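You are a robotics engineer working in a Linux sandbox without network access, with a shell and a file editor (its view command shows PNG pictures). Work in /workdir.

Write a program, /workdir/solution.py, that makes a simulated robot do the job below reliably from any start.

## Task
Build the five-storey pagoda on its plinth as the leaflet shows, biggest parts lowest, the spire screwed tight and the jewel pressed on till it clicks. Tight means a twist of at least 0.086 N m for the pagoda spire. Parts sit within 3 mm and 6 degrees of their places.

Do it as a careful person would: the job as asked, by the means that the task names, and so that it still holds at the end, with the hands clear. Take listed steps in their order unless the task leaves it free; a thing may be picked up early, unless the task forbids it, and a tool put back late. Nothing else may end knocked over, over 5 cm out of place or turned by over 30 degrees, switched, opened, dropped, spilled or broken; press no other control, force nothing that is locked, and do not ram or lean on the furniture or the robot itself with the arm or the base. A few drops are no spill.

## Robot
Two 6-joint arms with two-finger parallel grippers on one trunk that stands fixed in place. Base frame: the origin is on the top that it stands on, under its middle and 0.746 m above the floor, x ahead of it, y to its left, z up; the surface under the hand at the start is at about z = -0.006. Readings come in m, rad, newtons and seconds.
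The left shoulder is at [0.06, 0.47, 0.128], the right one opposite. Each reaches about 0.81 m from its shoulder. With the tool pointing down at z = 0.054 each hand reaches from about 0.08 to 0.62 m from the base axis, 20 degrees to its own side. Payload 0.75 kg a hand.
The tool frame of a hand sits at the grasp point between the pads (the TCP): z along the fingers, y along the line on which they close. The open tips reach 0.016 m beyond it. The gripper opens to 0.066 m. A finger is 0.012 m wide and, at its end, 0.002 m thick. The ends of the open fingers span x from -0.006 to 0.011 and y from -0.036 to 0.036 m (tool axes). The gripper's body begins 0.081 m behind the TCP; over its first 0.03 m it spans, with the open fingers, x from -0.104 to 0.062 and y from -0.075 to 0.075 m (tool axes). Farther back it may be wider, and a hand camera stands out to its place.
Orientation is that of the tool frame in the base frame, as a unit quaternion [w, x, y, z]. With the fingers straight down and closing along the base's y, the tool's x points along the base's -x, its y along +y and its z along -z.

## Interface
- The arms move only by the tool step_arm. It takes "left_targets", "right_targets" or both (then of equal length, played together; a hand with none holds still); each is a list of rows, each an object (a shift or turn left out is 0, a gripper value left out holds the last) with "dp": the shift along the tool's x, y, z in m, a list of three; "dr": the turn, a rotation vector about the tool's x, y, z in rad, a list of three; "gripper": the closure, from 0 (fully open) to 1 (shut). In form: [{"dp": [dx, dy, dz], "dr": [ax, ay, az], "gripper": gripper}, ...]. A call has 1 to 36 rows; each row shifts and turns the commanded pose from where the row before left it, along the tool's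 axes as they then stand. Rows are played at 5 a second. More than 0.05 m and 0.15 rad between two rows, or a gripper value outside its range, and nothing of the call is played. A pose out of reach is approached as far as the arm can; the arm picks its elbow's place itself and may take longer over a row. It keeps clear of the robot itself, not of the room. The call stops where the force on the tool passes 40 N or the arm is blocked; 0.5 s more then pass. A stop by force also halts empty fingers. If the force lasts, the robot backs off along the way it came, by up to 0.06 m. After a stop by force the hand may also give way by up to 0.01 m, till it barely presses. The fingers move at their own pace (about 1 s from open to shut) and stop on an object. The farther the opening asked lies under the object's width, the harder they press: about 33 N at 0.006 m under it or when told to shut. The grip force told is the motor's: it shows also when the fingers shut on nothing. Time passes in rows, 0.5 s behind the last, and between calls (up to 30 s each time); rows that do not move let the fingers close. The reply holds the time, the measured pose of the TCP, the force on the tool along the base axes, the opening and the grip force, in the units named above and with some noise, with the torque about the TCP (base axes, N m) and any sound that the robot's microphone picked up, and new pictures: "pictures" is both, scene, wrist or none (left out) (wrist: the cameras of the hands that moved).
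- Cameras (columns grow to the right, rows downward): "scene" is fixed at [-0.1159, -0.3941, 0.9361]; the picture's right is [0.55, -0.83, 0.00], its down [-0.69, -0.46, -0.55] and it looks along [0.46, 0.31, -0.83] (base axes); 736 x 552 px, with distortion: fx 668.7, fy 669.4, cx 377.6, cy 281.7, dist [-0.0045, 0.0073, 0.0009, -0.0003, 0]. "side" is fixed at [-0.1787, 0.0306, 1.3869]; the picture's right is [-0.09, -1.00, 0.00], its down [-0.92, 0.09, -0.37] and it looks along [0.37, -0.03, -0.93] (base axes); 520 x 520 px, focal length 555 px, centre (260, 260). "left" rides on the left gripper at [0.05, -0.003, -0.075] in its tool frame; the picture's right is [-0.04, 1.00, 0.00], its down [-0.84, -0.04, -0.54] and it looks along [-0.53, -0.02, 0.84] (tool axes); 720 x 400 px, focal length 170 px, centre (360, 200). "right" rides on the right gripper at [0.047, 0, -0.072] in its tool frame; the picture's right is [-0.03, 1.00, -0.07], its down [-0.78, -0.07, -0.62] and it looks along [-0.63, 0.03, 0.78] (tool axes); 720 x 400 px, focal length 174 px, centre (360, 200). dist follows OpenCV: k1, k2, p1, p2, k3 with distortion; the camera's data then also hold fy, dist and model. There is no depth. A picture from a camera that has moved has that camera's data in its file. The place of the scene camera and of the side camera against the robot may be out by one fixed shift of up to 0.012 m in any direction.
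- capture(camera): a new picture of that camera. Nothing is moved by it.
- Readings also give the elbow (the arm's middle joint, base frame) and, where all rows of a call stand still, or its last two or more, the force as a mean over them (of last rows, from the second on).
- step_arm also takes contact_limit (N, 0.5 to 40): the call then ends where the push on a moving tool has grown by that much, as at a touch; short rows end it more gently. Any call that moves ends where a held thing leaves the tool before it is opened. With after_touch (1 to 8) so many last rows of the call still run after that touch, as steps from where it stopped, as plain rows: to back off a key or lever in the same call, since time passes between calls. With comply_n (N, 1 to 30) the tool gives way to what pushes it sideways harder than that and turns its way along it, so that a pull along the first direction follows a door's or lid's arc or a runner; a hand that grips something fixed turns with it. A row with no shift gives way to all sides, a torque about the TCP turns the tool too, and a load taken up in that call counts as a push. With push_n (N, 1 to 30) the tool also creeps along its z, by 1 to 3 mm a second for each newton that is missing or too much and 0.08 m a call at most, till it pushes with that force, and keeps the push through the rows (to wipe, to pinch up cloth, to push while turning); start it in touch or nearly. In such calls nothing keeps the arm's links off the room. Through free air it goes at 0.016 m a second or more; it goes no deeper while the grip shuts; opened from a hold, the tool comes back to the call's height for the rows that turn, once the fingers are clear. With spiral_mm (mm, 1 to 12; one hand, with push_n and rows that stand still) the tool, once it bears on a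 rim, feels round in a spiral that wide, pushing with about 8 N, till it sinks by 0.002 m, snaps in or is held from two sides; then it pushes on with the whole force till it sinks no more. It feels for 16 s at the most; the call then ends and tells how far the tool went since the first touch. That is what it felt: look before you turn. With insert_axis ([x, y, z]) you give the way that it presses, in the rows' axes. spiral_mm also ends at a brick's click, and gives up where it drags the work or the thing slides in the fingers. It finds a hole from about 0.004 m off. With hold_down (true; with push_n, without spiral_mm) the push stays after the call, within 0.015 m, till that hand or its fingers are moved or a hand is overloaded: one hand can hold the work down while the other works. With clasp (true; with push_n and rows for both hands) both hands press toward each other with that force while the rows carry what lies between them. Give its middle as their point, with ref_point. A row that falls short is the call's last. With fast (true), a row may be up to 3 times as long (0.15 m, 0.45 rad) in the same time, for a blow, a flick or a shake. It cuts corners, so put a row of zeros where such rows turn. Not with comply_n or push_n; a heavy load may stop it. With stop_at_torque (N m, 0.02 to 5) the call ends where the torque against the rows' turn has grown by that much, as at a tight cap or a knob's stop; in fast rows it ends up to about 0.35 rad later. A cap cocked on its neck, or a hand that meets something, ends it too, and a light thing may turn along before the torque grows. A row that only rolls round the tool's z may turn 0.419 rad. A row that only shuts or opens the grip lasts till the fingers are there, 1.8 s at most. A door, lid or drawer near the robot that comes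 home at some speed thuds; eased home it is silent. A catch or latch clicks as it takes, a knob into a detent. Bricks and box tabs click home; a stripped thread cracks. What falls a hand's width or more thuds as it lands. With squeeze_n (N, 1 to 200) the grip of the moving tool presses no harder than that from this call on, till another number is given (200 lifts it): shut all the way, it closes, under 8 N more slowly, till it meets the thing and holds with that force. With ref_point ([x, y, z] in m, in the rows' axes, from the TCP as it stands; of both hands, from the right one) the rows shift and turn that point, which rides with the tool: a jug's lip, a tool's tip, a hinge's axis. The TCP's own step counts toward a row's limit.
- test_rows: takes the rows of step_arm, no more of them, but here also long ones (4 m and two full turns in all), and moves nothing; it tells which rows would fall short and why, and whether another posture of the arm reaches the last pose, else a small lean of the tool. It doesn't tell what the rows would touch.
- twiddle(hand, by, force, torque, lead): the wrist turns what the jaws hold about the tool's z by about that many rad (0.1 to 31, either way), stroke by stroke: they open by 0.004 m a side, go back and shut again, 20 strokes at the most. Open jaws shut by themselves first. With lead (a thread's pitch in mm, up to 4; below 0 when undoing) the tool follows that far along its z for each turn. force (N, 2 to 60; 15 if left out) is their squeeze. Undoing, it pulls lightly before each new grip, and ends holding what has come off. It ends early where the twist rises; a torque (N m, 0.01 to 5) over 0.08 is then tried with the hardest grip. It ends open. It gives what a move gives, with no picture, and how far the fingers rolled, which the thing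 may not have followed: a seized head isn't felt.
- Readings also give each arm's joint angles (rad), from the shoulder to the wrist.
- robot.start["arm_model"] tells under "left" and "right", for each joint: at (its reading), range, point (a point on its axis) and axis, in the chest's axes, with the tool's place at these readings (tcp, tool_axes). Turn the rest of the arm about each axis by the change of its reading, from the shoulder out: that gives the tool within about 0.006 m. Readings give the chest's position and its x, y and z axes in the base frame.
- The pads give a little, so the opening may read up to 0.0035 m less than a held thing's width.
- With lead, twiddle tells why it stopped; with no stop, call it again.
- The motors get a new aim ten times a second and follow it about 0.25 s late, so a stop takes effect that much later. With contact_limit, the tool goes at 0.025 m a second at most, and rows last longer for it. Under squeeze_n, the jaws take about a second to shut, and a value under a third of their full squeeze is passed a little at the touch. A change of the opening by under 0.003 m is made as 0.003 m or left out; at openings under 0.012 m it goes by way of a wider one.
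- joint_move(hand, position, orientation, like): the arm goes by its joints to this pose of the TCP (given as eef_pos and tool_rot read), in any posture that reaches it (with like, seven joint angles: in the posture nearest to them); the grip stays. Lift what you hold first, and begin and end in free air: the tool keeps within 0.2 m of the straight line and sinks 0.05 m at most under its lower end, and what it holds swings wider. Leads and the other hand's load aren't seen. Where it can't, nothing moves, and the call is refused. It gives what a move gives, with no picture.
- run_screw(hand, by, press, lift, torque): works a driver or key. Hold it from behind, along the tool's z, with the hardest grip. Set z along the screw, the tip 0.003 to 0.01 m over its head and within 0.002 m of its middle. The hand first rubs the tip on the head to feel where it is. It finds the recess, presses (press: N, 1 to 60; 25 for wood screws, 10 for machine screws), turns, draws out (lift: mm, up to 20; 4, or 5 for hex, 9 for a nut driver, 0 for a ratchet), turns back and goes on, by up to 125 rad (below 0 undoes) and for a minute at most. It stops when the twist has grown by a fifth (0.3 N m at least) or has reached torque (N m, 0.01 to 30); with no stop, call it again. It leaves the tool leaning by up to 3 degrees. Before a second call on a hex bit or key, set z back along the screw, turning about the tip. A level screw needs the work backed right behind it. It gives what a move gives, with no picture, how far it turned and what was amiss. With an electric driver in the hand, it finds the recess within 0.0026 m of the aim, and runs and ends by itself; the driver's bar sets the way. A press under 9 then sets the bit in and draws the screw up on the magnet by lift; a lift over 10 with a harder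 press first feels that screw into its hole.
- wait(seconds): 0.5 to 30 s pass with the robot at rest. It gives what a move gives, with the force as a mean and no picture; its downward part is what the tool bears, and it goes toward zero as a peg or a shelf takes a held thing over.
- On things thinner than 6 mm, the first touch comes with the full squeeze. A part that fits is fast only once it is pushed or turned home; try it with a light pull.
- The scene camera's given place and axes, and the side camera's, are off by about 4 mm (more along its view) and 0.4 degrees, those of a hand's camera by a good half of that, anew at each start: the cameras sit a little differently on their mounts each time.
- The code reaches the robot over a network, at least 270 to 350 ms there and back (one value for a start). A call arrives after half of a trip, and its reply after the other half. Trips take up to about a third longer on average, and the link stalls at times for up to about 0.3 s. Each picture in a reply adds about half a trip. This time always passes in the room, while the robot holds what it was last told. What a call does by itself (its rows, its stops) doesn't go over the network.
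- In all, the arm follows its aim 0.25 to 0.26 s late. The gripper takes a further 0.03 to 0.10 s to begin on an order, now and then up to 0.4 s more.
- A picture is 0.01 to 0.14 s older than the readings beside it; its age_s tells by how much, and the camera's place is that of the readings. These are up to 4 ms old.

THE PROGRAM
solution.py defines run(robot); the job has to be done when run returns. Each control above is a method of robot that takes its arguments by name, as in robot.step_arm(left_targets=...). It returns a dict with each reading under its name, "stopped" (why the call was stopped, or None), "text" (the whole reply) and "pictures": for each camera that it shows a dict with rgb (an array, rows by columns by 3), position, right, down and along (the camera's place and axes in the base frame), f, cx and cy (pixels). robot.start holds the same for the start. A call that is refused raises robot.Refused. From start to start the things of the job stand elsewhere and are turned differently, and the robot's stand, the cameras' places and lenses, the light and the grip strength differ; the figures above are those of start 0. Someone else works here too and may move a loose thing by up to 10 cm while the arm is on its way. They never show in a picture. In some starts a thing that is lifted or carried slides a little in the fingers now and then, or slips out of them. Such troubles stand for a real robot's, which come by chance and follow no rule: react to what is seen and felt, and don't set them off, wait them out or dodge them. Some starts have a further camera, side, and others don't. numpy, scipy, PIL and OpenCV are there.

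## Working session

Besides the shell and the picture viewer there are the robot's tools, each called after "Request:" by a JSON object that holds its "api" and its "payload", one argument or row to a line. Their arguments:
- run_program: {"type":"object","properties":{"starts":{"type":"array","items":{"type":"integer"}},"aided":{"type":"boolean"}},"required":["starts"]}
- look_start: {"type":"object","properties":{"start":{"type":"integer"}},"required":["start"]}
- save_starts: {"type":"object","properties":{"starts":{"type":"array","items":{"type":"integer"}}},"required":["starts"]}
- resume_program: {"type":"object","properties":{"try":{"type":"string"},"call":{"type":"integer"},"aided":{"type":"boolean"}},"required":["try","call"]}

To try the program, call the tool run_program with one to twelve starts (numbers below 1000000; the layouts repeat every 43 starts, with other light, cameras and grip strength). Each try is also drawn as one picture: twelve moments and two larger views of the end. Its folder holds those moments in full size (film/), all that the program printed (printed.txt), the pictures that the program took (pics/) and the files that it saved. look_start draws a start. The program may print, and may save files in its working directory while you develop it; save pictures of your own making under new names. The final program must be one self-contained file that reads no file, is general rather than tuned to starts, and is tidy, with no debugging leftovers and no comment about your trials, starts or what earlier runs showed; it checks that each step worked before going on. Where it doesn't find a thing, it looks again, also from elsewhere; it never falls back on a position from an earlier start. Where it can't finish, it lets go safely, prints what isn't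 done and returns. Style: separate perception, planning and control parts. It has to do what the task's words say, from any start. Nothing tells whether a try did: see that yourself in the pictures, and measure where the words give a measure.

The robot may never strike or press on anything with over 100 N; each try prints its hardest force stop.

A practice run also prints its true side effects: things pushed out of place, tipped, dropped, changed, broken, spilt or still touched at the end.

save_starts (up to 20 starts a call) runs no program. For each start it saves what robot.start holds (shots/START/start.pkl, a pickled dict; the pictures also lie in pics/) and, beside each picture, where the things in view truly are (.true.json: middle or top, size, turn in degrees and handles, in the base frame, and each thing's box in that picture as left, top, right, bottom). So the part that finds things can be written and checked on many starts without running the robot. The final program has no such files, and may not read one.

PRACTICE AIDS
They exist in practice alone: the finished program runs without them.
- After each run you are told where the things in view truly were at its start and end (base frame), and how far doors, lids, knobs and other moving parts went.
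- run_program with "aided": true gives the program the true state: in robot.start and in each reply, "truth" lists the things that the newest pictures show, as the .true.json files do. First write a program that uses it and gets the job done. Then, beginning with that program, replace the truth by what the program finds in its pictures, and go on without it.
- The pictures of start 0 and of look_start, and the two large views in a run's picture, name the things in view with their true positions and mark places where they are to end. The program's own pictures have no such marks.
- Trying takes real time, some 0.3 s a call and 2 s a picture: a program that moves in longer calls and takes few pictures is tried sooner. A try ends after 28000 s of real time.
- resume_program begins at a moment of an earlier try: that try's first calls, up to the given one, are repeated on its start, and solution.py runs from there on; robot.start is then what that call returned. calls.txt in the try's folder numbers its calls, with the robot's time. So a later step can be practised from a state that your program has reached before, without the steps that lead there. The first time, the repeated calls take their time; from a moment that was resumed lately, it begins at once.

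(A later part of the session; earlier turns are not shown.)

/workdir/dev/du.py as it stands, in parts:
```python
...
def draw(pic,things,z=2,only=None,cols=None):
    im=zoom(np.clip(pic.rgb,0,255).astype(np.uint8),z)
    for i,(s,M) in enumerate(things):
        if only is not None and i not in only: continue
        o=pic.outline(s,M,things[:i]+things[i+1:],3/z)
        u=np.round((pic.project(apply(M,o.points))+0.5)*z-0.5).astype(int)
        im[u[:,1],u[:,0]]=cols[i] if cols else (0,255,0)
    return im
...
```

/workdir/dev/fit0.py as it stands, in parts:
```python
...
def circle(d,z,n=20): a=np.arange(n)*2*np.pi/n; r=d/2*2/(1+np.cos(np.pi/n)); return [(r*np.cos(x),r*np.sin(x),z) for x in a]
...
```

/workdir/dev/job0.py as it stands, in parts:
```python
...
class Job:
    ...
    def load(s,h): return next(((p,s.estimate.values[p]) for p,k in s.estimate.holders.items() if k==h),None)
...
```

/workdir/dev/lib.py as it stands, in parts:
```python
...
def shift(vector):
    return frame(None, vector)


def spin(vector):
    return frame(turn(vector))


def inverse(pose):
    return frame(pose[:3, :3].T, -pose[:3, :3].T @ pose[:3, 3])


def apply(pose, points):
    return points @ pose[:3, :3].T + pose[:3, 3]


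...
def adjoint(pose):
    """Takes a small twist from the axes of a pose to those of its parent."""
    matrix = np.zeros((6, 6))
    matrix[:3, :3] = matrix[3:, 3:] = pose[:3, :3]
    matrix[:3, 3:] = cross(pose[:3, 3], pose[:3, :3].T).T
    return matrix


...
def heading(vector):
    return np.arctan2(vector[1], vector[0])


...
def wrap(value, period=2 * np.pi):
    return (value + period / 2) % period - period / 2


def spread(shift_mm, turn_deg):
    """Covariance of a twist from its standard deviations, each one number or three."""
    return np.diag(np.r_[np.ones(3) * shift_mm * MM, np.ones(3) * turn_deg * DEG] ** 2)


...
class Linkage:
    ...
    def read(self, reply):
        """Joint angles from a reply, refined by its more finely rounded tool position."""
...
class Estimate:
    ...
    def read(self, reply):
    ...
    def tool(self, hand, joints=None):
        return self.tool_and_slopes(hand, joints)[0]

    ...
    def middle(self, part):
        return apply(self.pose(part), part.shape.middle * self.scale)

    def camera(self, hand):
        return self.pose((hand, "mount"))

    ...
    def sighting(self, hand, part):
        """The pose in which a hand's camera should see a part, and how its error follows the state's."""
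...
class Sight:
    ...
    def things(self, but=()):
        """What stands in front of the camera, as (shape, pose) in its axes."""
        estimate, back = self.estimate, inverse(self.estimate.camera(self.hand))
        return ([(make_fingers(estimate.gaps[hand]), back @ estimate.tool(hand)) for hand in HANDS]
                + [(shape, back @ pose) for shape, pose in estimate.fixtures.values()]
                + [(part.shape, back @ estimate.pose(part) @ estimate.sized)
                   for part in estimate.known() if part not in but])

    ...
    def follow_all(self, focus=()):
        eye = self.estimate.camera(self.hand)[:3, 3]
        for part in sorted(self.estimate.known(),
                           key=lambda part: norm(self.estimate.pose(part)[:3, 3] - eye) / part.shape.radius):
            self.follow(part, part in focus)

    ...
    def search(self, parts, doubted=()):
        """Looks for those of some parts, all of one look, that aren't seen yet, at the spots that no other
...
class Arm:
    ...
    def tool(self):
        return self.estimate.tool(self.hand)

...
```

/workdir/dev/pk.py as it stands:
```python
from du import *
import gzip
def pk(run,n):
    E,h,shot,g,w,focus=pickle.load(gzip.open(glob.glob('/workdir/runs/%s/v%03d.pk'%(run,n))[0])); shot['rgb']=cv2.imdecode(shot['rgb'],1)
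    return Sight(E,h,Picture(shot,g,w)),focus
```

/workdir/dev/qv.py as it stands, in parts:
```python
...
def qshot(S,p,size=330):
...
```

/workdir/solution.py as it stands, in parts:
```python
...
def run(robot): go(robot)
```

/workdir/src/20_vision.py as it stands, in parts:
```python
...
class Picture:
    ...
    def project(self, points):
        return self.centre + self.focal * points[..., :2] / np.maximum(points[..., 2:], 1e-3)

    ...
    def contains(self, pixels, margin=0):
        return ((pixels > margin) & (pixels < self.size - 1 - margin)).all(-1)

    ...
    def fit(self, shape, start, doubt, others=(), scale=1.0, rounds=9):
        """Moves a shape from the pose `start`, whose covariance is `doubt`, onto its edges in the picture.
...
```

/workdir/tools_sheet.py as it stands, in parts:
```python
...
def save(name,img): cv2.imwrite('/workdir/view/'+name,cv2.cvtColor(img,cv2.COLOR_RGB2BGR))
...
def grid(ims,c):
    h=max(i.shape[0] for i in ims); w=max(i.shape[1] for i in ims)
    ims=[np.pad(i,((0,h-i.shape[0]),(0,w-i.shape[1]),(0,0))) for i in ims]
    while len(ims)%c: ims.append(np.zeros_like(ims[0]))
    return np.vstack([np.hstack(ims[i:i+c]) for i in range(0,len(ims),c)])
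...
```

```bash
cd /workdir/dev && cat > edge.py <<'E'
from pk import *
ims=[]
for a in sys.argv[1:]:
    if 'start' in a: run=a; continue
    n=int(a); S,f=pk(run,n); S.follow_all(f); E=S.estimate
    if JEWEL not in E.values: S.search([JEWEL])
    z=3; im=draw(S.picture,S.things(),z); B=E.boards; e=B&~binary_erosion(B); P=np.c_[GROUND[e],np.full(e.sum(),E.table+BOARD_HEIGHT)]
    c=apply(inverse(E.camera(S.hand)),P); u=S.picture.project(c); u=u[S.picture.contains(u,1)&(c[:,2]>.02)]
    for q in ((u+.5)*z).astype(int): cv2.circle(im,tuple(map(int,q)),1,(255,0,0),-1)
    m=S.picture.project(apply(inverse(E.camera(S.hand)),E.middle(JEWEL))) if JEWEL in E.values else np.array([350,80]); m=np.clip(m*z,[200,170],[1900,1000]).astype(int)
    im=im[m[1]-170:m[1]+170,m[0]-200:m[0]+200].copy(); cv2.putText(im,run[9:]+':'+str(n),(4,14),0,.5,(255,255,0)); ims.append(im)
    if JEWEL in E.values: print(run,n,'table',round(E.table*1e3,1),'jewel over table',((E.middle(JEWEL)[2]-E.table)*1e3).round(1))
save('s.png',grid(ims,4))
E
grep -E "je\[" ../runs/037_start48/say.txt | grep -v scale| cut -c1-100 | head -14; for s in 72 54; do grep -E "je\[|pick" ../runs/037_start$s/say.txt | grep -v -E "scale|search"| tail -n +12| cut -c1-100 | head -7; done
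```

```text
715 search je[ 0.8  2.  -0.8] 93/90 | not
717 look r ro0:9/0 pl:8/2 je:7/1 | je[ 0.4  2.4 -1.1] 95/90
717 search je[ 0.4  2.4 -1.1] 95/90 | not
743 look r je:6/0 | je[ 0.4  2.4 -1.3] 94/90
745 look r je:7/1 | je[ 0.4  2.4 -0.3] 93/90
756 search je[ 1.2  2.7 -1.8] 91/90 | not
758 look r ro0:8/0 pl:9/0 st0:7/0 je:7/0 | je[ 0.5  2.5 -2.9] 90/90
758 search je[ 0.5  2.5 -2.9] 90/90 | not
780 look r je:7/0 | je[ 0.5  2.5 -2.9] 89/90
782 look r je:7/1 | je[ 0.3  2.3 -2.1] 89/90
793 search je[0.5 2.4 1.3] 94/90 | not
795 look r je:7/3 | je[ 1.3  2.9 -0.9] 89/90
795 search je[ 1.3  2.9 -0.9] 89/90 | not
817 look r je:6/1 | je[ 1.   2.7 -0.5] 88/90
533 look r ro2:8/1 je:7/3 | je[-1.3  1.5  3.3] 83/90
552 pick (np.float64(7.7), 'right', 60, 32, array([ 0.16, -0.33,  0.02]))
555 look r je:6/1 | je[-1.3  1.9  2.4] 83/90
557 look r je:7/2 | je[-1.4  2.2  1.6] 79/90
561 look r je:8/4 | je[-1.3  2.   1.1] 90/90
574 look r pl:9/0 je:8/7 | je[ 1.2 -4.2  2.3] 74/90
577 pick (np.float64(3.2), 'right', -90, 25, False)
657 look r je:9/2 | je[ 0.   1.6 -0.6] 88/90
670 pick (np.float64(4.8), 'right', 90, 33, array([ 0.32, -0.37,  0.01]))
673 look r je:9/2 | je[ 0.5  2.  -0.7] 88/90
675 look r je:8/0 | je[ 0.6  2.1 -0.5] 88/90
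684 look r je:9/43 | je[0.7 1.8 0.9] 91/90
702 look r je:10/1 | je[ 0.5  1.9 -0.1] 87/90
702 pick (np.float64(2.7), 'right', -45, 25, False)
```

```bash
cd /workdir/dev && python3 edge.py 037_start48 715 717 743 745 758 780 782 817 037_start72 533 555 557 037_start54 657 675 037_start51 531 536 538
```

```text
037_start48 715 table -0.9 jewel over table 5.1
037_start48 717 table -0.9 jewel over table 4.7
037_start48 743 table -0.9 jewel over table 4.6
037_start48 745 table -0.9 jewel over table 5.6
037_start48 758 table -0.7 jewel over table 2.9
037_start48 780 table -0.7 jewel over table 2.9
037_start48 782 table -0.7 jewel over table 3.6
037_start48 817 table -0.6 jewel over table 5.1
037_start72 533 table 1.7 jewel over table 7.5
037_start72 555 table 1.8 jewel over table 6.6
037_start72 557 table 1.8 jewel over table 5.8
037_start54 657 table -4.3 jewel over table 4.8
037_start54 675 table -4.3 jewel over table 4.8
037_start51 531 table -2.3 jewel over table 7.1
037_start51 536 table -2.2 jewel over table 5.9
037_start51 538 table -2.2 jewel over table 5.7
```

View /workdir/view/s.png

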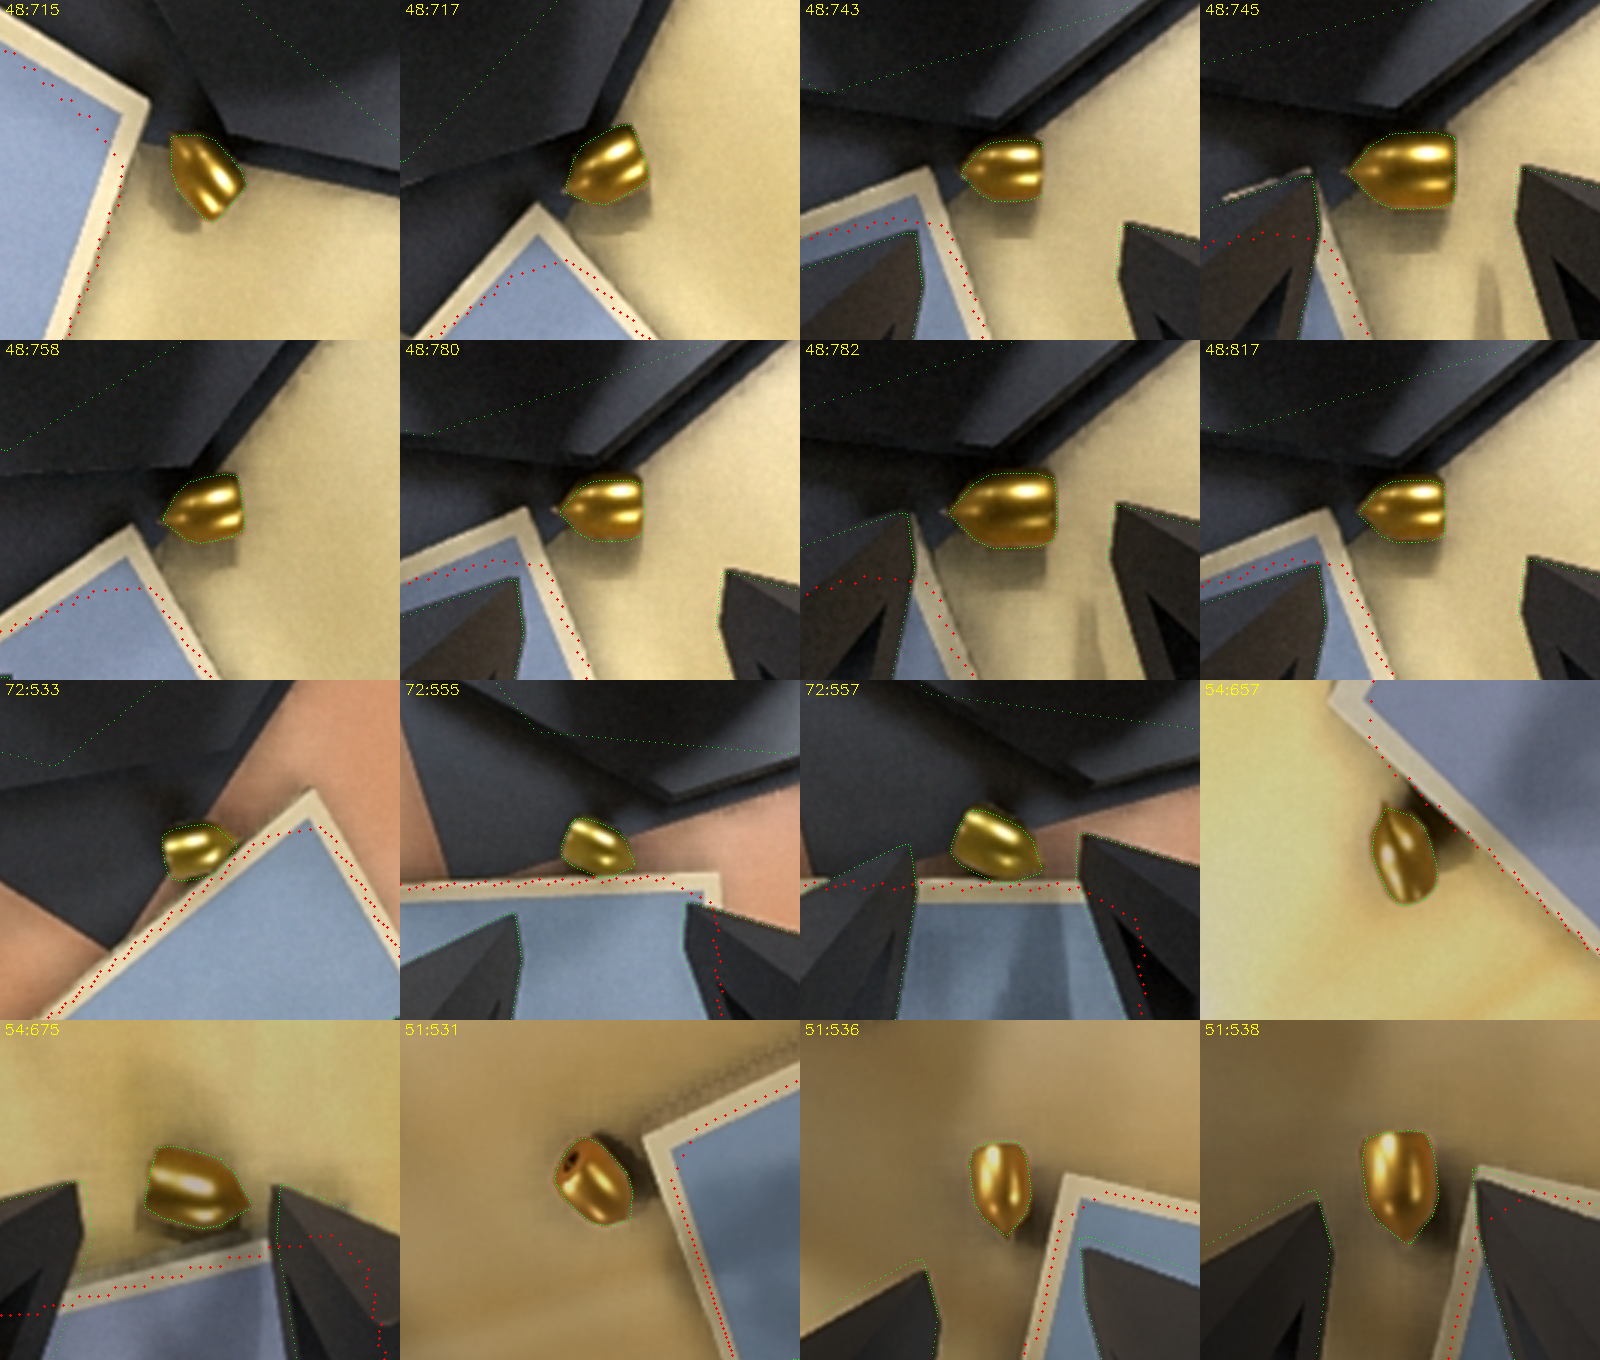

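```bash
cd /workdir/runs && for s in 72 76; do grep -B24 -m1 "jewel didn't go on" 037_start$s/say.txt | grep -v -E "permits|search"| cut -c1-110; grep -A12 -m1 "jewel didn't go on" 037_start$s/say.txt | grep -E "je\[" | head -2 | cut -c1-100; done; for s in 54 65 80 81 82; do echo == $s; grep -E "stroke " 037_start$s/say.txt | awk '{printf "%s%s ", $3, substr($NF,1,1)}'; echo; done
```

```text
592 settle [-0.5  1.3 -5.2 -8.8 -5.3  2.5] b 2.7
593 look r ro4:9/1 sp:9/0 je:6/7 | je[ 2.6 -0.4  8.3] 1/176
593 settle [-0.8  1.9 -6.2 -6.9 -6.3  3.8] b 3.8
594 lower [ -0.9   0.6 -15.   -9.   -7.5   6.2] b 3.4
596 settle [-0.4  0.1 -4.3 -6.5  1.  -0.1] b 2.5
597 look r ro4:9/0 sp:9/0 je:8/1 | je[ 2.3 -0.8  7.9] 0/176
598 settle [ -0.5   0.3  -5.8 -19.7   1.6   1.3] b 5.9
599 lower [ -0.7  -0.  -14.7 -26.9  -3.9   4.9] b 9.9
602 settle [-0.2 -0.2 -3.7 -7.6 -1.9  0.5] b 3.1
603 look r ro4:9/0 sp:10/0 je:7/0 | je[ 2.2 -1.4  7.7] 0/176
603 settle [ 0.9  0.2 -5.6 -7.6 -2.9  2.5] b 2.7
604 lower [  0.5   0.4 -14.7 -13.7   1.6   3.6] b 3.7
606 settle [-1.7 -0.3 -3.7 -5.5 -3.8  1. ] b 3.5
607 look r ro4:8/0 sp:9/0 je:7/0 | je[ 2.5 -1.   7.6] 0/176
608 settle [ -1.5   0.8  -5.6 -15.8 -17.8   4.3] b 6.8
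609 lower [ -1.9   0.6 -14.4 -16.7 -15.    8.5] b 7.0
612 settle [ -1.4  -0.3  -3.5 -10.2  -5.    1.4] b 3.4
613 look r ro4:8/0 sp:9/0 je:8/0 | je[ 3.4 -1.2  7.6] 1/177
613 settle [ -1.5   1.   -5.4 -10.3  -5.4   1.9] b 5.3
614 lower [ -1.3   1.2 -14.4 -15.3 -16.2   3.7] b 6.9
616 settle [-0.4 -0.  -3.4 -6.9 -7.7  2.9] b 3.0
617 look r ro4:9/0 sp:9/0 je:7/0 | je[ 3.3 -1.6  7.3] 1/177
618 settle [ -0.    0.2  -5.2 -19.3  -3.7   5.9] b 6.5
619 lower [ -0.    0.2 -14.2 -22.    0.4   5.7] b 6.4
619 PRINT Trying to put the jewel on: the jewel didn't go on.
637 search je[ 0.3  2.1 -1.9] 81/90 | not
639 look r pl:9/2 je:9/0 | je[ 0.2  1.5 -0.8] 86/90
665 settle [-0.4  0.2 -0.7 -0.6 -1.6  0.7] b -0.3
666 look r sp:8/0 je:8/1 | je[-4.8 -2.5  1.5] 0/0
667 settle [ 0.1  0.1  0.2 -3.1 -1.4 -2. ] b -0.9
670 lower [ -0.   -0.9  -7.1 -20.5  -3.8   2. ] b 3.7
674 settle [-0.4  0.4  1.1  1.3 -5.4  4.1] b -0.3
675 look r sp:8/0 je:8/0 | je[-4.6 -2.7  1.6] 0/0
677 settle [-0.   0.4 -0.5 -5.4  2.1 -1. ] b -0.9
680 lower [  0.7  -0.1  -7.1 -15.6  -1.2   1.9] b 2.9
683 settle [-0.3  0.5  0.3  2.   5.8 -3.1] b -0.7
684 look r sp:8/0 je:8/0 | je[-4.7 -3.   1.4] 0/1
685 settle [-0.  -0.3  1.   2.4  2.7 -4.8] b -0.7
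686 lower [-0.4 -0.9 -7.2 -3.4  2.  -3. ] b 2.1
690 settle [-0.9  0.2 -0.1  1.5 -2.5  7.6] b -3.0
691 look r sp:7/0 je:8/0 | je[-5.2 -2.9  1.8] 0/0
696 settle [-0.1  0.1 -0.8 -4.3  7.9 -3.1] b -0.3
700 lower [ -0.3  -0.2  -7.2 -13.5   1.   -3.1] b 2.8
702 settle [ 0.2  0.4  0.5  1.7 -4.2  2.8] b -1.2
703 look r sp:8/1 je:9/0 | je[-5.3 -2.8  1.9] 0/0
707 settle [ -0.3   0.2   0.8   4.9 -10.6   6.2] b -1.8
710 lower [ 0.4 -0.3 -7.1 -7.  -0.7  2.1] b 2.0
712 settle [ 0.   0.  -0.5 -0.6  1.7  4.1] b -0.9
713 look r sp:8/0 je:8/0 | je[-4.6 -3.4  1.6] 0/0
714 settle [ 0.1 -0.3 -0.6  1.6 -5.3  1.3] b -1.1
717 lower [  0.3  -0.8  -7.2 -12.4  -1.7   1.9] b 3.8
717 PRINT Trying to put the jewel on: the jewel didn't go on.
736 search je[-4.3 -2.9 -2.5] 82/90 | not
738 look r je:10/1 | je[-4.5 -3.6 -1.1] 87/90
== 54
[-130.]F [-130.]T [-34.]F [-34.]F [-130.]F [-130.]F [-130.]F [-130.]F [-130.]F [-130.]F [-130.]T [-34.]F [-34.]F [-34.]F [-34.]F [-34.]F [-34.]F [-34.]T [-34.]T [15.22F [-0.29F 
== 65
[-130.]F [-130.]F [-130.]F [-130.]F [-130.]F [-130.]F [-130.]F [-130.]F [-130.]T [-34.]T [-34.]T [11.68F 
== 80
[-130.]F [-130.]F [-130.]F [-130.]T [-34.]F [-34.]F [-130.]F [-130.]F [-130.]F [-130.]T [-34.]T [-34.]T [12.43F 
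== 81
[-130.]F [-130.]F [-130.]F [-130.]F [-130.]F [-130.]F [-130.]F [-130.]F [-130.]T [-34.]T [-34.]T [15.76F 
== 82
[-130.]F [-130.]F [-130.]F [-130.]F [-130.]F [-130.]F [-130.]F [-130.]F [-130.]T [-34.]T [-34.]T [14.75F 
```

```bash
cd /workdir/runs && for d in 033_start2 033_start3 033_start18 036_start29 037_start{54,65,72,76,80,81,82}; do echo "== $d"; awk '/STEP put the jewel/{f=1} /STEP press/{f=0} f' $d/say.txt | grep -E "^[0-9]+ (lower|pick)" | cut -c1-34 | tr -s ' ' | tr '\n' ';'; echo; done; grep -E "sp\[" 037_start76/say.txt | tail -4 | cut -c1-100; cd ../dev; cat qv.py
```

```text
== 033_start2
515 pick (np.float64(2.9), 'right';535 lower [-0.1 0.6 -1.6 -1.5 -2.;535 lower [-0.1 0.6 -1.6 -1.5 -2.;
== 033_start3
531 pick (np.float64(2.9), 'right';551 lower [ 0.4 0.4 -2. 1.4 7.;551 lower [ 0.4 0.4 -2. 1.4 7.;
== 033_start18
572 pick (np.float64(2.8), 'right';594 pick (np.float64(3.0), 'right';623 lower [ 0.2 0.7 -2.8 -19. ;
== 036_start29

== 037_start54
670 pick (np.float64(4.8), 'right';690 lower [ -0. 0.2 0.4 3.7;702 pick (np.float64(2.7), 'right';728 lower [ 0.3 -0.4 -2.1 -1.4 -1.;728 lower [ 0.3 -0.4 -2.1 -1.4 -1.;
== 037_start65
612 pick (np.float64(2.5), 'right';635 lower [ 0.8 -0.2 -2.8 2.1 -4.;636 lower [ 0.7 -0.1 -1.2 0. -4.;
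== 037_start72
552 pick (np.float64(7.7), 'right';577 pick (np.float64(3.2), 'right';594 lower [ -0.9 0.6 -15. -9. ;599 lower [ -0.7 -0. -14.7 -26.9;604 lower [ 0.5 0.4 -14.7 -13.7;609 lower [ -1.9 0.6 -14.4 -16.7;614 lower [ -1.3 1.2 -14.4 -15.3;619 lower [ -0. 0.2 -14.2 -22. ;627 lower [-0.5 -0.1 -1.2 -1.9 1.;642 pick (np.float64(3.0), 'right';667 lower [-0.5 -0.5 -7.3 -8.4 0.;673 lower [ -0. -0.7 -7.4 -14.6;681 lower [ 0.5 -0.1 -7.2 -11.8;689 lower [-0.6 0.1 -2.4 2.8 4.;691 lower [ 0.1 0.1 -1.3 8.2 -5.;
== 037_start76
616 pick (np.float64(8.0), 'right';635 lower [-0.5 -1.4 3.9 -3.4 0.;649 pick (np.float64(3.5), 'right';670 lower [ -0. -0.9 -7.1 -20.5;680 lower [ 0.7 -0.1 -7.1 -15.6;686 lower [-0.4 -0.9 -7.2 -3.4 2.;700 lower [ -0.3 -0.2 -7.2 -13.5;710 lower [ 0.4 -0.3 -7.1 -7. -0.;717 lower [ 0.3 -0.8 -7.2 -12.4;726 lower [ 0.1 -0.2 4.6 9.1 -7.;740 pick (np.float64(4.5), 'right';771 lower [ 0.1 -0. -1.8 2.6 -6.;771 lower [ 0.1 -0. -1.8 2.6 -6.;
== 037_start80
622 pick (np.float64(4.2), 'right';639 lower [-0.1 0.7 2.1 15.6 -5.;651 pick (np.float64(2.8), 'right';672 lower [-0.4 0.1 -2.3 -8.4 -5.;673 lower [ -0.3 -0.2 -1.1 -13.1;
== 037_start81
578 pick (np.float64(3.0), 'right';611 lower [ 0.9 0.5 -6.6 -6.8 -1.;621 lower [ 0.1 -0.2 -6.6 -11.9;629 lower [ -0. -0.6 -6.6 -21.6;638 lower [ 0.3 -0.3 -7. -6.7;647 lower [ 0.8 0. -2.5 2.8 -5.;648 lower [ 0. -0.3 -1.4 -8.3 0.;
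== 037_start82
615 pick (np.float64(4.4), 'right';630 lower [ 0. 0.2 0.1 6.8 -3.;641 pick (np.float64(2.8), 'right';668 lower [-0.6 0.9 -2.7 -3.7 0.;669 lower [-0.5 0.2 -1.7 -5.5 1.;
731 look r ro4:8/0 sp:9/0 | sp[-4.1 -4.6  1.6] 0/0
733 look r ro4:9/1 sp:9/0 | sp[-4.  -4.2  1.6] 0/0
753 look r sp:8/3 je:8/0 | je[-5.8 -3.6  1.5] 1/1 sp[-4.  -4.3  1.6] 0/0
778 look r ro4:9/2 ro0:8/0 sp:9/1 je:9/0 | sp[-3.  -5.1  1.6] 0/0
from pk import *
def qshot(S,p,size=330):
    E=S.estimate; M=inverse(E.camera(S.hand))@E.pose(p)@E.sized; pic=S.picture
    u=pic.project(apply(M,p.shape.points)); c=(u.min(0)+u.max(0))/2; w=min(400,np.ptp(u,axis=0).max()*1.3+10); z=size/w
    im=cv2.warpAffine(np.clip(pic.rgb,0,255).astype(np.uint8),np.c_[np.eye(2)*z,size/2-c*z],(size,size),flags=cv2.INTER_CUBIC)
    o=pic.outline(p.shape,M,S.things([p]),6/z)
    if len(o.points):
        px=pic.project(apply(M,o.points)); off,sure=pic.find_edges(px,o,2)
        for v,a,b in zip(((px-c)*z+size/2).round().astype(int),off,sure): cv2.circle(im,tuple(map(int,v)),1,(0,0,255) if b<=.15 else (255,0,255) if abs(a)>1 else (0,255,0),-1)
    cv2.putText(im,short(p)+' %.2f/%d'%S.seen.get(p,(0,0)),(2,12),0,.45,(255,255,0)); return im
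if __name__=='__main__':
    ims=[]
    for a in sys.argv[1:]:
        if 'start' in a: run=a; continue
        n,names=a.split(':'); S,f=pk(run,int(n)); S.follow_all(f)
        for p in PARTS:
            if short(p) in names.split(',') and p in S.estimate.values: ims.append(qshot(S,p)); cv2.putText(ims[-1],run[9:]+':'+n,(2,324),0,.45,(255,255,0))
    save('s.png',grid(ims,4))awk: fatal: cannot open file `036_start29/say.txt' for reading: No such file or directory
```

```bash
cd /workdir/dev && grep -E "look" ../runs/037_start76/say.txt | awk '$1>650 && $1<770' | cut -c1-90 | grep -v -E "^(675|684|691|703|713)"; python3 qv.py 037_start76 662:je,sp 666:je,sp 703:je 713:je 2>&1 | tail -3
```

```text
652 look r je:7/0 | je[-4.3 -2.6 -0.4] 87/90
655 look r je:9/1 | je[-4.4 -2.3 -0.7] 86/90
660 look r je:9/3 | je[-3.8 -2.4 -0.6] 90/90
663 look r sp:8/1 je:8/1 | je[-4.8 -3.2  1.5] 1/0 sp[-4.  -4.3  1.7] 0/0
666 look r sp:8/0 je:8/1 | je[-4.8 -2.5  1.5] 0/0
731 look r ro4:8/0 sp:9/0 | sp[-4.1 -4.6  1.6] 0/0
733 look r ro4:9/1 sp:9/0 | sp[-4.  -4.2  1.6] 0/0
736 look r pl:8/0 ro1:8/0 ro2:8/0 ro3:6/0 st3:8/2 sp:8/0 |  UNSEEN
738 look r je:10/1 | je[-4.5 -3.6 -1.1] 87/90
743 look r ro0:7/0 pl:6/1 ro1:9/0 je:8/0 | je[-4.7 -3.5 -0.9] 85/90
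745 look r ro0:8/0 pl:9/1 st0:8/0 je:9/0 | je[-4.8 -3.5 -0.7] 84/90
750 look r ro0:7/0 pl:8/3 ro1:9/0 je:10/4 | je[-4.3 -2.5 -1.3] 90/90
753 look r sp:8/3 je:8/0 | je[-5.8 -3.6  1.5] 1/1 sp[-4.  -4.3  1.6] 0/0
761 look r sp:7/0 je:7/1 | je[-4.5 -3.7  1.8] 0/1
    E,h,shot,g,w,focus=pickle.load(gzip.open(glob.glob('/workdir/runs/%s/v%03d.pk'%(run,n))[0])); shot['rgb']=cv2.imdecode(shot['rgb'],1)
                                             ~~~~~~~~~~~~~~~~~~~~~~~~~~~~~~~~~~~~~~~~~~~~~~^^^
IndexError: list index out of range
```

```bash
cd /workdir/dev && cat > jw.py <<'E'
from qv import *
import re
ims=[]
for d in sys.argv[1:]:
  for run in sorted(glob.glob('/workdir/runs/'+d)):
    run=os.path.basename(run); L=open('/workdir/runs/%s/say.txt'%run).read().split('\n'); k=0
    for i,l in enumerate(L):
        if ' look ' in l and '| je[' in l:
            n=int(l.split()[0]); E=pickle.load(gzip.open('/workdir/runs/%s/v%03d.pk'%(run,n)))[0]
            if JEWEL not in E.holders: k=0; continue
            k+=1
            if k>3: continue
            S,f=pk(run,n); E=S.estimate; a=apply(E.values[JEWEL],Z*.007); S.follow_all(f); b=apply(E.values[JEWEL],Z*.007); T=E.tool(S.hand)
            if k==1: print(run[4:],n,'grip',(a*1e3).round(1),end=' ')
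            print(((b-a)*1e3).round(1),end=' ')
            if k==3:
                res=[x.split('[')[1].split()[:3] for x in L[i:i+4] if ' lower' in x][:1]
                print('yaw %.0f tilt %.0f'%(wrap(heading(T[:,1])-np.pi/2)/DEG,np.arcsin(-T[2,0])/DEG),res); ims.append(qshot(S,JEWEL,260)); cv2.putText(ims[-1],run[9:]+':%d'%n,(2,254),0,.45,(255,255,0))
save('s.png',grid(ims,5))
E
python3 jw.py '033_start[23]' 033_start18 '037_start[678]?' 037_start54
```

```text
start2 525 grip [ 4.4  0.  10.7] [-0.1 -0.4 -0.1] [-0.2 -0.   0.2] [0. 0. 0.] yaw -49 tilt -90 [['-0.1', '0.6', '-1.6']]
start3 541 grip [ 3.7  0.  10.9] [-0.4  0.3 -0.3] [-0.5  0.2 -0.1] [-0.2  0.  -0. ] yaw -51 tilt -89 [['0.4', '0.4', '-2.']]
start18 605 grip [ 3.3  0.  12.7] [ 0.4 -0.1  0.1] [ 0.  -0.  -0.1] [ 0.  -0.  -0.1] yaw -79 tilt -74 [['0.2', '0.7', '-2.8']]
start65 622 grip [ 4.5  0.  12.5] [ 0.2 -0.1 -0.1] [ 0.1 -0.  -0. ] [ 0. -0. -0.] yaw 64 tilt 61 [['0.8', '-0.2', '-2.8']]
start72 561 grip [ 2.6 -0.3 15.9] [ 0.8 -0.1  0.3] start72 587 grip [ 4.3  0.  10.8] [ 0.1  0.1 -0.1] [-0.5  0.1 -0.1] [-0.8  0.1 -0.7] yaw -58 tilt -90 [['-0.9', '0.6', '-15.']]
start72 653 grip [ 3.4  0.  12.3] [-0.   0.2 -0.1] [0.2 0.1 0. ] [0.1 0.1 0. ] yaw 121 tilt 75 [['-0.5', '-0.5', '-7.3']]
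start76 627 grip [ 4.  -0.  13.3] [ 3.9  0.9 -0.9] start76 660 grip [ 3.9  0.  13.6] [-0.7  0.4 -0.4] [ 0.1  0.2 -0. ] [ 0.   0.1 -0. ] yaw 108 tilt 74 [['-0.', '-0.9', '-7.1']]
start76 750 grip [ 4.4  0.  14.1] [-0.7  0.5 -0.4] [ 0.   0.1 -0.2] [ 0.2  0.1 -0.2] yaw 123 tilt 89 [['0.1', '-0.', '-1.8']]
start80 632 grip [ 3.8  0.  12. ] [ 0.2 -0.2  0.1] start80 662 grip [ 3.9  0.  11.1] [-0.1 -0.2 -0.1] [ 0.  -0.  -0.1] [-0.  -0.  -0.1] yaw -74 tilt -74 [['-0.4', '0.1', '-2.3']]
start81 589 grip [ 4.2  0.  14. ] [0.3 0.  0. ] [-0.   0.   0.1] [-0.1 -0.   0.1] yaw 110 tilt 75 [['0.9', '0.5', '-6.6']]
start82 625 grip [ 4.1 -0.  12.7] [0.1 0.1 0.1] start82 655 grip [ 3.6  0.  10.2] [ 0.2 -0.   0. ] [ 0.1  0.1 -0. ] [ 0.1  0.  -0. ] yaw -144 tilt -90 [['-0.6', '0.9', '-2.7']]
start54 684 grip [ 4.  -0.4 10.4] [ 0.  -3.3 -1.1] start54 712 grip [ 3.6 -0.  12.3] [ 0.7 -0.7 -0.2] [ 0.1 -0.1 -0.2] [ 0.1 -0.1 -0.2] yaw -90 tilt -45 [['0.3', '-0.4', '-2.1']]
```

View /workdir/view/s.png

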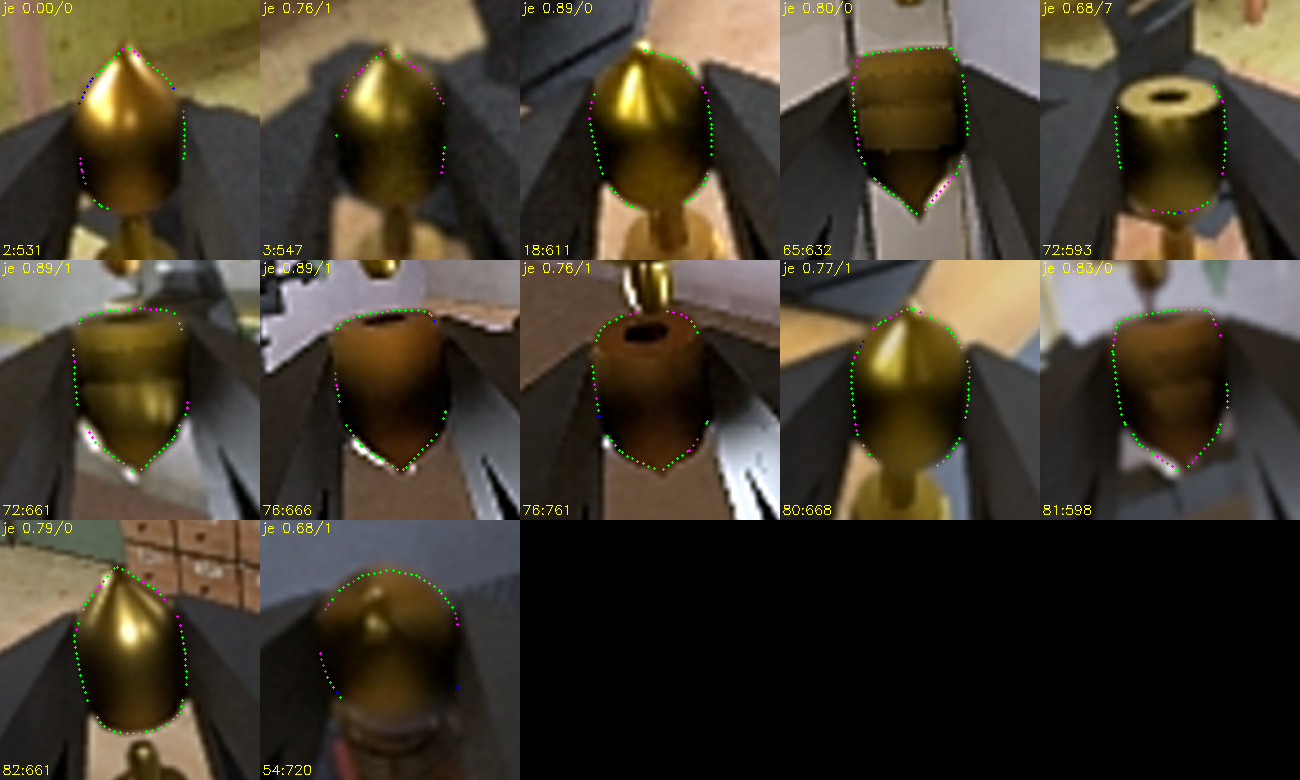

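```bash
cd /workdir/dev && cat ../src/20_vision.py | sed -n '1,178p'; cat > flip.py <<'E'
from qv import *
from multiprocessing import Pool
def one(a):
    run,n=a; S,f=pk(run,n); E=S.estimate
    if JEWEL in E.tower: return
    S.follow_all(f); new=JEWEL not in E.values
    if new: S.search([JEWEL])
    if JEWEL not in S.seen: return
    X0=E.sighting(S.hand,JEWEL)[0]; m=shift(Z*.008); am=adjoint(m); q=[]
    for P in X0,X0@m@spin(X*np.pi)@inverse(m):
        r=S.picture.fit(JEWEL.shape,P,am@spread(2,5)@am.T,S.things([JEWEL]),E.scale); q.append(r.quality if r else 0)
    return run[9:],n,'N' if new else 'H' if JEWEL in E.holders else '',q
jobs=[(os.path.basename(r),int(l.split()[0])) for d in sys.argv[1:] for r in sorted(glob.glob('/workdir/runs/'+d)) for l in open(r+'/say.txt') if ('| je[' in l or 'search je[' in l)]
jobs=sorted(set(jobs)); last=None
for r in filter(None,Pool(4).map(one,jobs)):
    if r[0]!=last: print('\n',r[0],end=': '); last=r[0]
    print('%d%s:%d/%d'%(r[1],r[2],r[3][0]*100,r[3][1]*100),end=' ')
E
nproc; python3 flip.py '033_start[23]' 033_start18 '037_start[678]?' 037_start54
```

```text
# ======================================================================================================
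# Perception: pictures, colours and the fit of a shape's outline to a picture
# ======================================================================================================

Outline = namedtuple("Outline", "points normals inside outside plainness")
Fit = namedtuple("Fit", "pose information pull quality count")


def soft(value):
    return 1 / (1 + np.exp(-np.clip(value, -20, 20)))


def warmth_of(colours):
    return np.log(colours + 8) @ np.float32([0.5, 0.5, -1])


def likeness(colours, ground_warmth):
    """How well white-balanced colours suit each material, from 0 to 1, along a new last axis.
    Brass is told by being warmer than the ground behind it."""
    r, g, b = np.moveaxis(np.log(colours + 8), -1, 0)
    tint, warmth = np.abs(r - g) + np.abs(g - b), warmth_of(colours)
    red = soft((r - g - 0.38) * 18) * soft((r - 2 * g + b + 0.05) * 12)
    black = soft((4.4 - np.maximum(r, b)) * 7)
    by_material = {
        RED: red,
        WOOD: soft((warmth - 0.14) * 25) * soft((0.33 - r + g) * 16) * soft((g - 4.1) * 6),
        STONE: soft((0.16 - tint) * 35) * soft((g - 4.2) * 8),
        TILE: soft((0.04 - warmth) * 25) * soft((4.78 - g) * 5),
        BRASS: soft((warmth - ground_warmth - 0.16) * 18) * (1 - red),
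        STEEL: soft((0.25 - tint) * 16),
        HOLE: soft((4.6 - r) * 4),
        PAPER: soft((0.16 - tint) * 35) * soft((g - 4.4) * 10),
        FELT: soft((-0.05 - warmth) * 30) * soft((b - 4.2) * 10),
        FINGER: black * soft((0.5 - tint) * 10),
        ROBOT: black,
        ROOM: soft((np.maximum(r, b) - 3.7) * 8),
    }
    return np.stack([by_material[material] for material in range(ROOM + 1)], -1)


class Picture:
    """A pinhole picture. Poses handed to it are in its camera's axes and may hold a scale."""

    def __init__(self, shot, gains=1.0, table_warmth=0.5):
        self.rgb = shot["rgb"].astype(np.float32) * np.float32(gains)
        self.table_warmth = table_warmth
        self.focal = shot["f"]
        self.centre = np.array([shot["cx"], shot["cy"]]) - 0.5
        self.size = np.array(self.rgb.shape[1::-1])

    def suits(self):
        suits = likeness(self.rgb, self.table_warmth)
        suits[..., BRASS] = np.maximum(suits[..., BRASS], 0.4 * suits[..., WOOD])  # its highlights are pale
        return suits

    def suits_at(self, pixels, materials):
        columns, rows = np.moveaxis(np.clip(pixels + 0.5, 0, self.size - 1).astype(int), -1, 0)
        return self.suits[rows, columns, materials]

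    def project(self, points):
        return self.centre + self.focal * points[..., :2] / np.maximum(points[..., 2:], 1e-3)

    def rays(self, pixels):
        pixels = np.atleast_2d(pixels)
        return np.c_[(pixels - self.centre) / self.focal, np.ones(len(pixels))]

    def contains(self, pixels, margin=0):
        return ((pixels > margin) & (pixels < self.size - 1 - margin)).all(-1)

    def colours(self, pixels):
        pixels = pixels.astype(np.float32)
        return cv2.remap(self.rgb, pixels[..., 0], pixels[..., 1], cv2.INTER_LINEAR,
                         borderMode=cv2.BORDER_REPLICATE)

    def cast(self, things, pixels):
        """Depth and material that each pixel would show of the (shape, pose) things."""
        rays = self.rays(pixels)
        ways = unit(rays)
        depth, material = np.full(len(rays), np.inf), np.full(len(rays), ROOM)
        for shape, pose in things:
            middle = apply(pose, shape.middle)
            near = np.flatnonzero(middle @ middle - (ways @ middle) ** 2 < (1.15 * shape.radius) ** 2)
            if len(near):
                back = np.linalg.inv(pose)
                found, made_of = shape.hit(back[:3, 3], rays[near] @ back[:3, :3].T)
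                closer = found < depth[near]
                depth[near[closer]], material[near[closer]] = found[closer], made_of[closer]
        return depth, material

    def exposure(self, shape, pose, others):
        """The share of a shape that is in the picture and not hidden by the others."""
        points = apply(pose, skin(shape))
        pixels = self.project(points)
        return np.mean(self.contains(pixels) & (self.cast(others, pixels)[0] > points[:, 2]))

    def outline(self, shape, pose, others, spacing=2.0):
        """Points on the visible borders between the shape's materials and whatever lies behind them."""
        facing = shape.planes[:, :3] @ np.linalg.inv(pose)[:3, 3] + shape.planes[:, 3] > 0
        edges = apply(pose, shape.edges)
        chosen = np.flatnonzero((facing[shape.faces[:, 0]] != facing[shape.faces[:, 1]])
                                & (edges[:, :2, 2].min(1) > 0.008))
        first, last, inner = np.moveaxis(edges[chosen], 1, 0)
        run = self.project(last) - self.project(first)
        normals = unit(run[:, ::-1] * [1, -1])
        inward = self.project(0.99 * first + 0.01 * inner) - self.project(first)
        normals *= -np.sign((normals * inward).sum(1))[:, None]
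        lengths = np.minimum(norm(run, axis=1), 40 * spacing)
        marks = np.arange(spacing / 2, lengths.sum(), spacing)
        edge = np.searchsorted(np.cumsum(lengths), marks)
        share = ((np.cumsum(lengths)[edge] - marks) / lengths[edge])[:, None]
        points = shape.edges[chosen[edge], 0] * share + shape.edges[chosen[edge], 1] * (1 - share)
        placed = apply(pose, points)
        shown = self.contains(self.project(placed), 3)
        points, placed, edge = points[shown], placed[shown], edge[shown]
        normals, inside = normals[edge], shape.faces[chosen[edge], 2]
        probes = self.project(placed) + np.array([-0.1, 0.1, -1.8, 1.8])[:, None, None] * normals
        depth, seen = (found.reshape(4, -1) for found in self.cast([(shape, pose), *others], probes.reshape(-1, 2)))
        clear = ((seen[0] == inside) & (seen[2] == inside) & (seen[1] != inside) & (seen[3] == seen[1])
                 & (seen[1] != ROBOT) & (depth[1] > placed[:, 2] - 0.002) & (depth[0] > placed[:, 2] - 0.006))
        plainness = shape.plainness[chosen[edge]] * np.where(np.isin(inside, (WOOD, STEEL)) & (seen[1] == ROOM), 0.4, 1)
        return Outline(points[clear], normals[clear], inside[clear], seen[1, clear], plainness[clear])

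    def find_edges(self, pixels, outline, reach):
        """For each outline point: how far along its normal the real edge lies, and how sure that is."""
        steps = np.arange(-np.ceil(reach) - 3, np.ceil(reach) + 3.1, 0.5)
        along = outline.normals[:, None]
        colours = self.colours(pixels[:, None] + steps[:, None] * along)
        behind = colours[:, -3:].mean(1, keepdims=True)
        ground_warmth = np.clip(warmth_of(behind) * (1 - likeness(behind, 0)[..., RED]), 0.05, self.table_warmth)
        suits, rows = likeness(colours, ground_warmth), np.arange(len(pixels))
        inside, outside = suits[rows, :, outline.inside], suits[rows, :, outline.outside]
        k, roots = np.arange(6, len(steps) - 6), np.sqrt(colours)
        score = (np.sqrt(norm(roots[:, k + 2] - roots[:, k - 2], axis=2))
                 * (inside[:, k - 3] + inside[:, k - 5]) / 2
                 * (1 - 0.4 * (inside[:, k + 3] + inside[:, k + 5])) * (0.1 + 0.9 * outside[:, k + 4]))
        best = (score * np.exp(-0.6 * (steps[k] / reach) ** 2)).argmax(1)
        offsets, window = steps[k[best]], np.arange(-2.5, 2.6, 0.5)
        for _ in range(2):
            colours = self.colours(pixels[:, None] + (offsets[:, None] + window)[..., None] * along)
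            before = colours[:, :3].mean(1)
            change = colours[:, -3:].mean(1) - before
            contrast = norm(change, axis=1) + 1e-6
            passed = np.einsum("nkc,nc->nk", colours[:, 2:-2] - before[:, None], change) / contrast[:, None] ** 2
            offsets = offsets + np.clip((0.5 - passed.clip(-0.2, 1.2).mean(1)) * 3.5, -1.5, 1.5)
        return offsets, np.clip(score[rows, best] / 0.6, 0, 1) ** 2 * np.clip((contrast - 6) / 20, 0, 1)

    def fit(self, shape, start, doubt, others=(), scale=1.0, rounds=9):
        """Moves a shape from the pose `start`, whose covariance is `doubt`, onto its edges in the picture.
        The edges' evidence on a twist from the fitted pose comes back as a Gaussian in information form."""
        sized, stiffness = np.diag([scale, scale, scale, 1]), np.linalg.inv(doubt)
        pose, reach, result = start, None, None
        spacing = np.clip(shape.radius * self.focal / norm(apply(start, shape.middle)) / 14, 0.7, 3)
        for _ in range(rounds):
            outline = self.outline(shape, pose @ sized, others, spacing)
            if len(outline.points) < 12:
                return None
            placed = apply(pose, outline.points * scale)
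            lever = np.c_[outline.normals, -(outline.normals * placed[:, :2]).sum(1) / placed[:, 2]]
            lever = (lever * self.focal / placed[:, 2:]) @ pose[:3, :3]
            slopes = np.c_[lever, cross(outline.points * scale, lever)]
            if reach is None:
                reach = np.clip(2.5 * np.sqrt(((slopes @ doubt) * slopes).sum(1).mean()), 2, 12)
            offsets, sure = self.find_edges(self.project(placed), outline, reach)
            weights = outline.plainness * sure / (1 + (offsets / (0.3 * reach)) ** 2) * spacing / (0.5 * reach) ** 2
            slopes = np.c_[slopes, np.ones(len(slopes))]  # blur widens or narrows an outline as a whole
            full, pull = slopes.T @ (slopes * weights[:, None]), slopes.T @ (weights * offsets)
            blur = full[:6, 6] / (full[6, 6] + 1 / 0.15 ** 2)
            information = full[:6, :6] - np.outer(blur, full[6, :6])
            pull = pull[:6] - blur * pull[6]
            step = np.linalg.solve(information + stiffness, pull + stiffness @ untwist(inverse(pose) @ start))
            pose, moved = pose @ twist(step), slopes[:, :6] @ step
            quality = np.average((np.abs(offsets - moved) < 1) & (sure > 0.15), weights=outline.plainness)
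            result = Fit(pose, information, pull - information @ step, quality, len(sure) * spacing)
            if reach <= 2 and np.abs(moved).mean() < 0.15:
                break
            reach = max(2, min(reach, max(0.6 * reach, 3 * np.abs(moved).mean())))
        return result
2

 18: 29N:88/80 569N:97/87 572:97/72 576:96/97 580:98/100 591N:98/88 594:100/77 598:97/95 600:96/90 605H:91/86 608H:86/90 611H:90/90 626:100/100 
 2: 29N:79/85 512N:90/80 515:96/71 518:86/64 520:100/78 525H:100/79 528H:42/59 538:67/45 
 3: 46N:95/84 49:97/72 528N:95/82 531:97/58 534:96/84 536:95/84 541H:84/81 544H:61/57 547H:73/54 554:82/64 
 54: 655N:92/46 657:96/79 673:91/63 675:84/55 684H:98/71 700N:98/77 702:98/50 705:95/97 707:85/89 712H:88/89 714H:91/96 720H:63/72 731:95/93 
 65: 32N:96/68 607N:100/84 609:93/69 615:97/59 617:97/56 622H:94/50 624H:84/41 632H:91/46 639:95/79 
 72: 29N:83/79 531N:84/48 533:71/55 555:60/45 557:74/54 561H:98/54 572N:91/92 574:81/85 580:80/92 582:82/92 587H:76/96 590H:66/89 593H:88/82 597H:78/85 603H:78/78 607H:80/82 613H:80/87 617H:76/84 637N:97/87 639:97/67 645:100/50 647:100/54 653H:86/54 656H:77/50 661H:90/57 670H:94/49 676H:88/53 684H:92/45 694:95/67 
 76: 589N:85/52 592:89/63 619:62/35 622:92/62 627H:100/44 644N:89/46 646:82/68 652:73/49 655:94/61 660H:97/50 663H:86/30 666H:89/37 675H:92/44 684H:87/33 691H:89/35 703H:89/43 713H:87/40 736N:90/70 738:100/72 743:83/58 745:95/76 750H:100/53 753H:84/65 761H:76/60 774:91/74 
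 80: 605N:98/66 607:89/45 625:96/52 627:97/54 632H:91/41 649N:96/71 651:90/83 654:93/91 656:97/97 662H:88/85 665H:92/86 668H:80/80 676:97/91 
 81: 573N:96/77 575:95/62 581:94/49 584:95/45 589H:91/50 592H:90/57 598H:84/50 616H:86/32 624H:86/46 632H:82/41 642H:88/43 651:88/75 
 82: 597N:98/78 599:95/48 618:90/66 620:98/57 625H:91/41 639N:97/67 641:97/87 644:98/85 646:87/70 655H:90/84 658H:83/82 661H:75/85 672:83/83 
```

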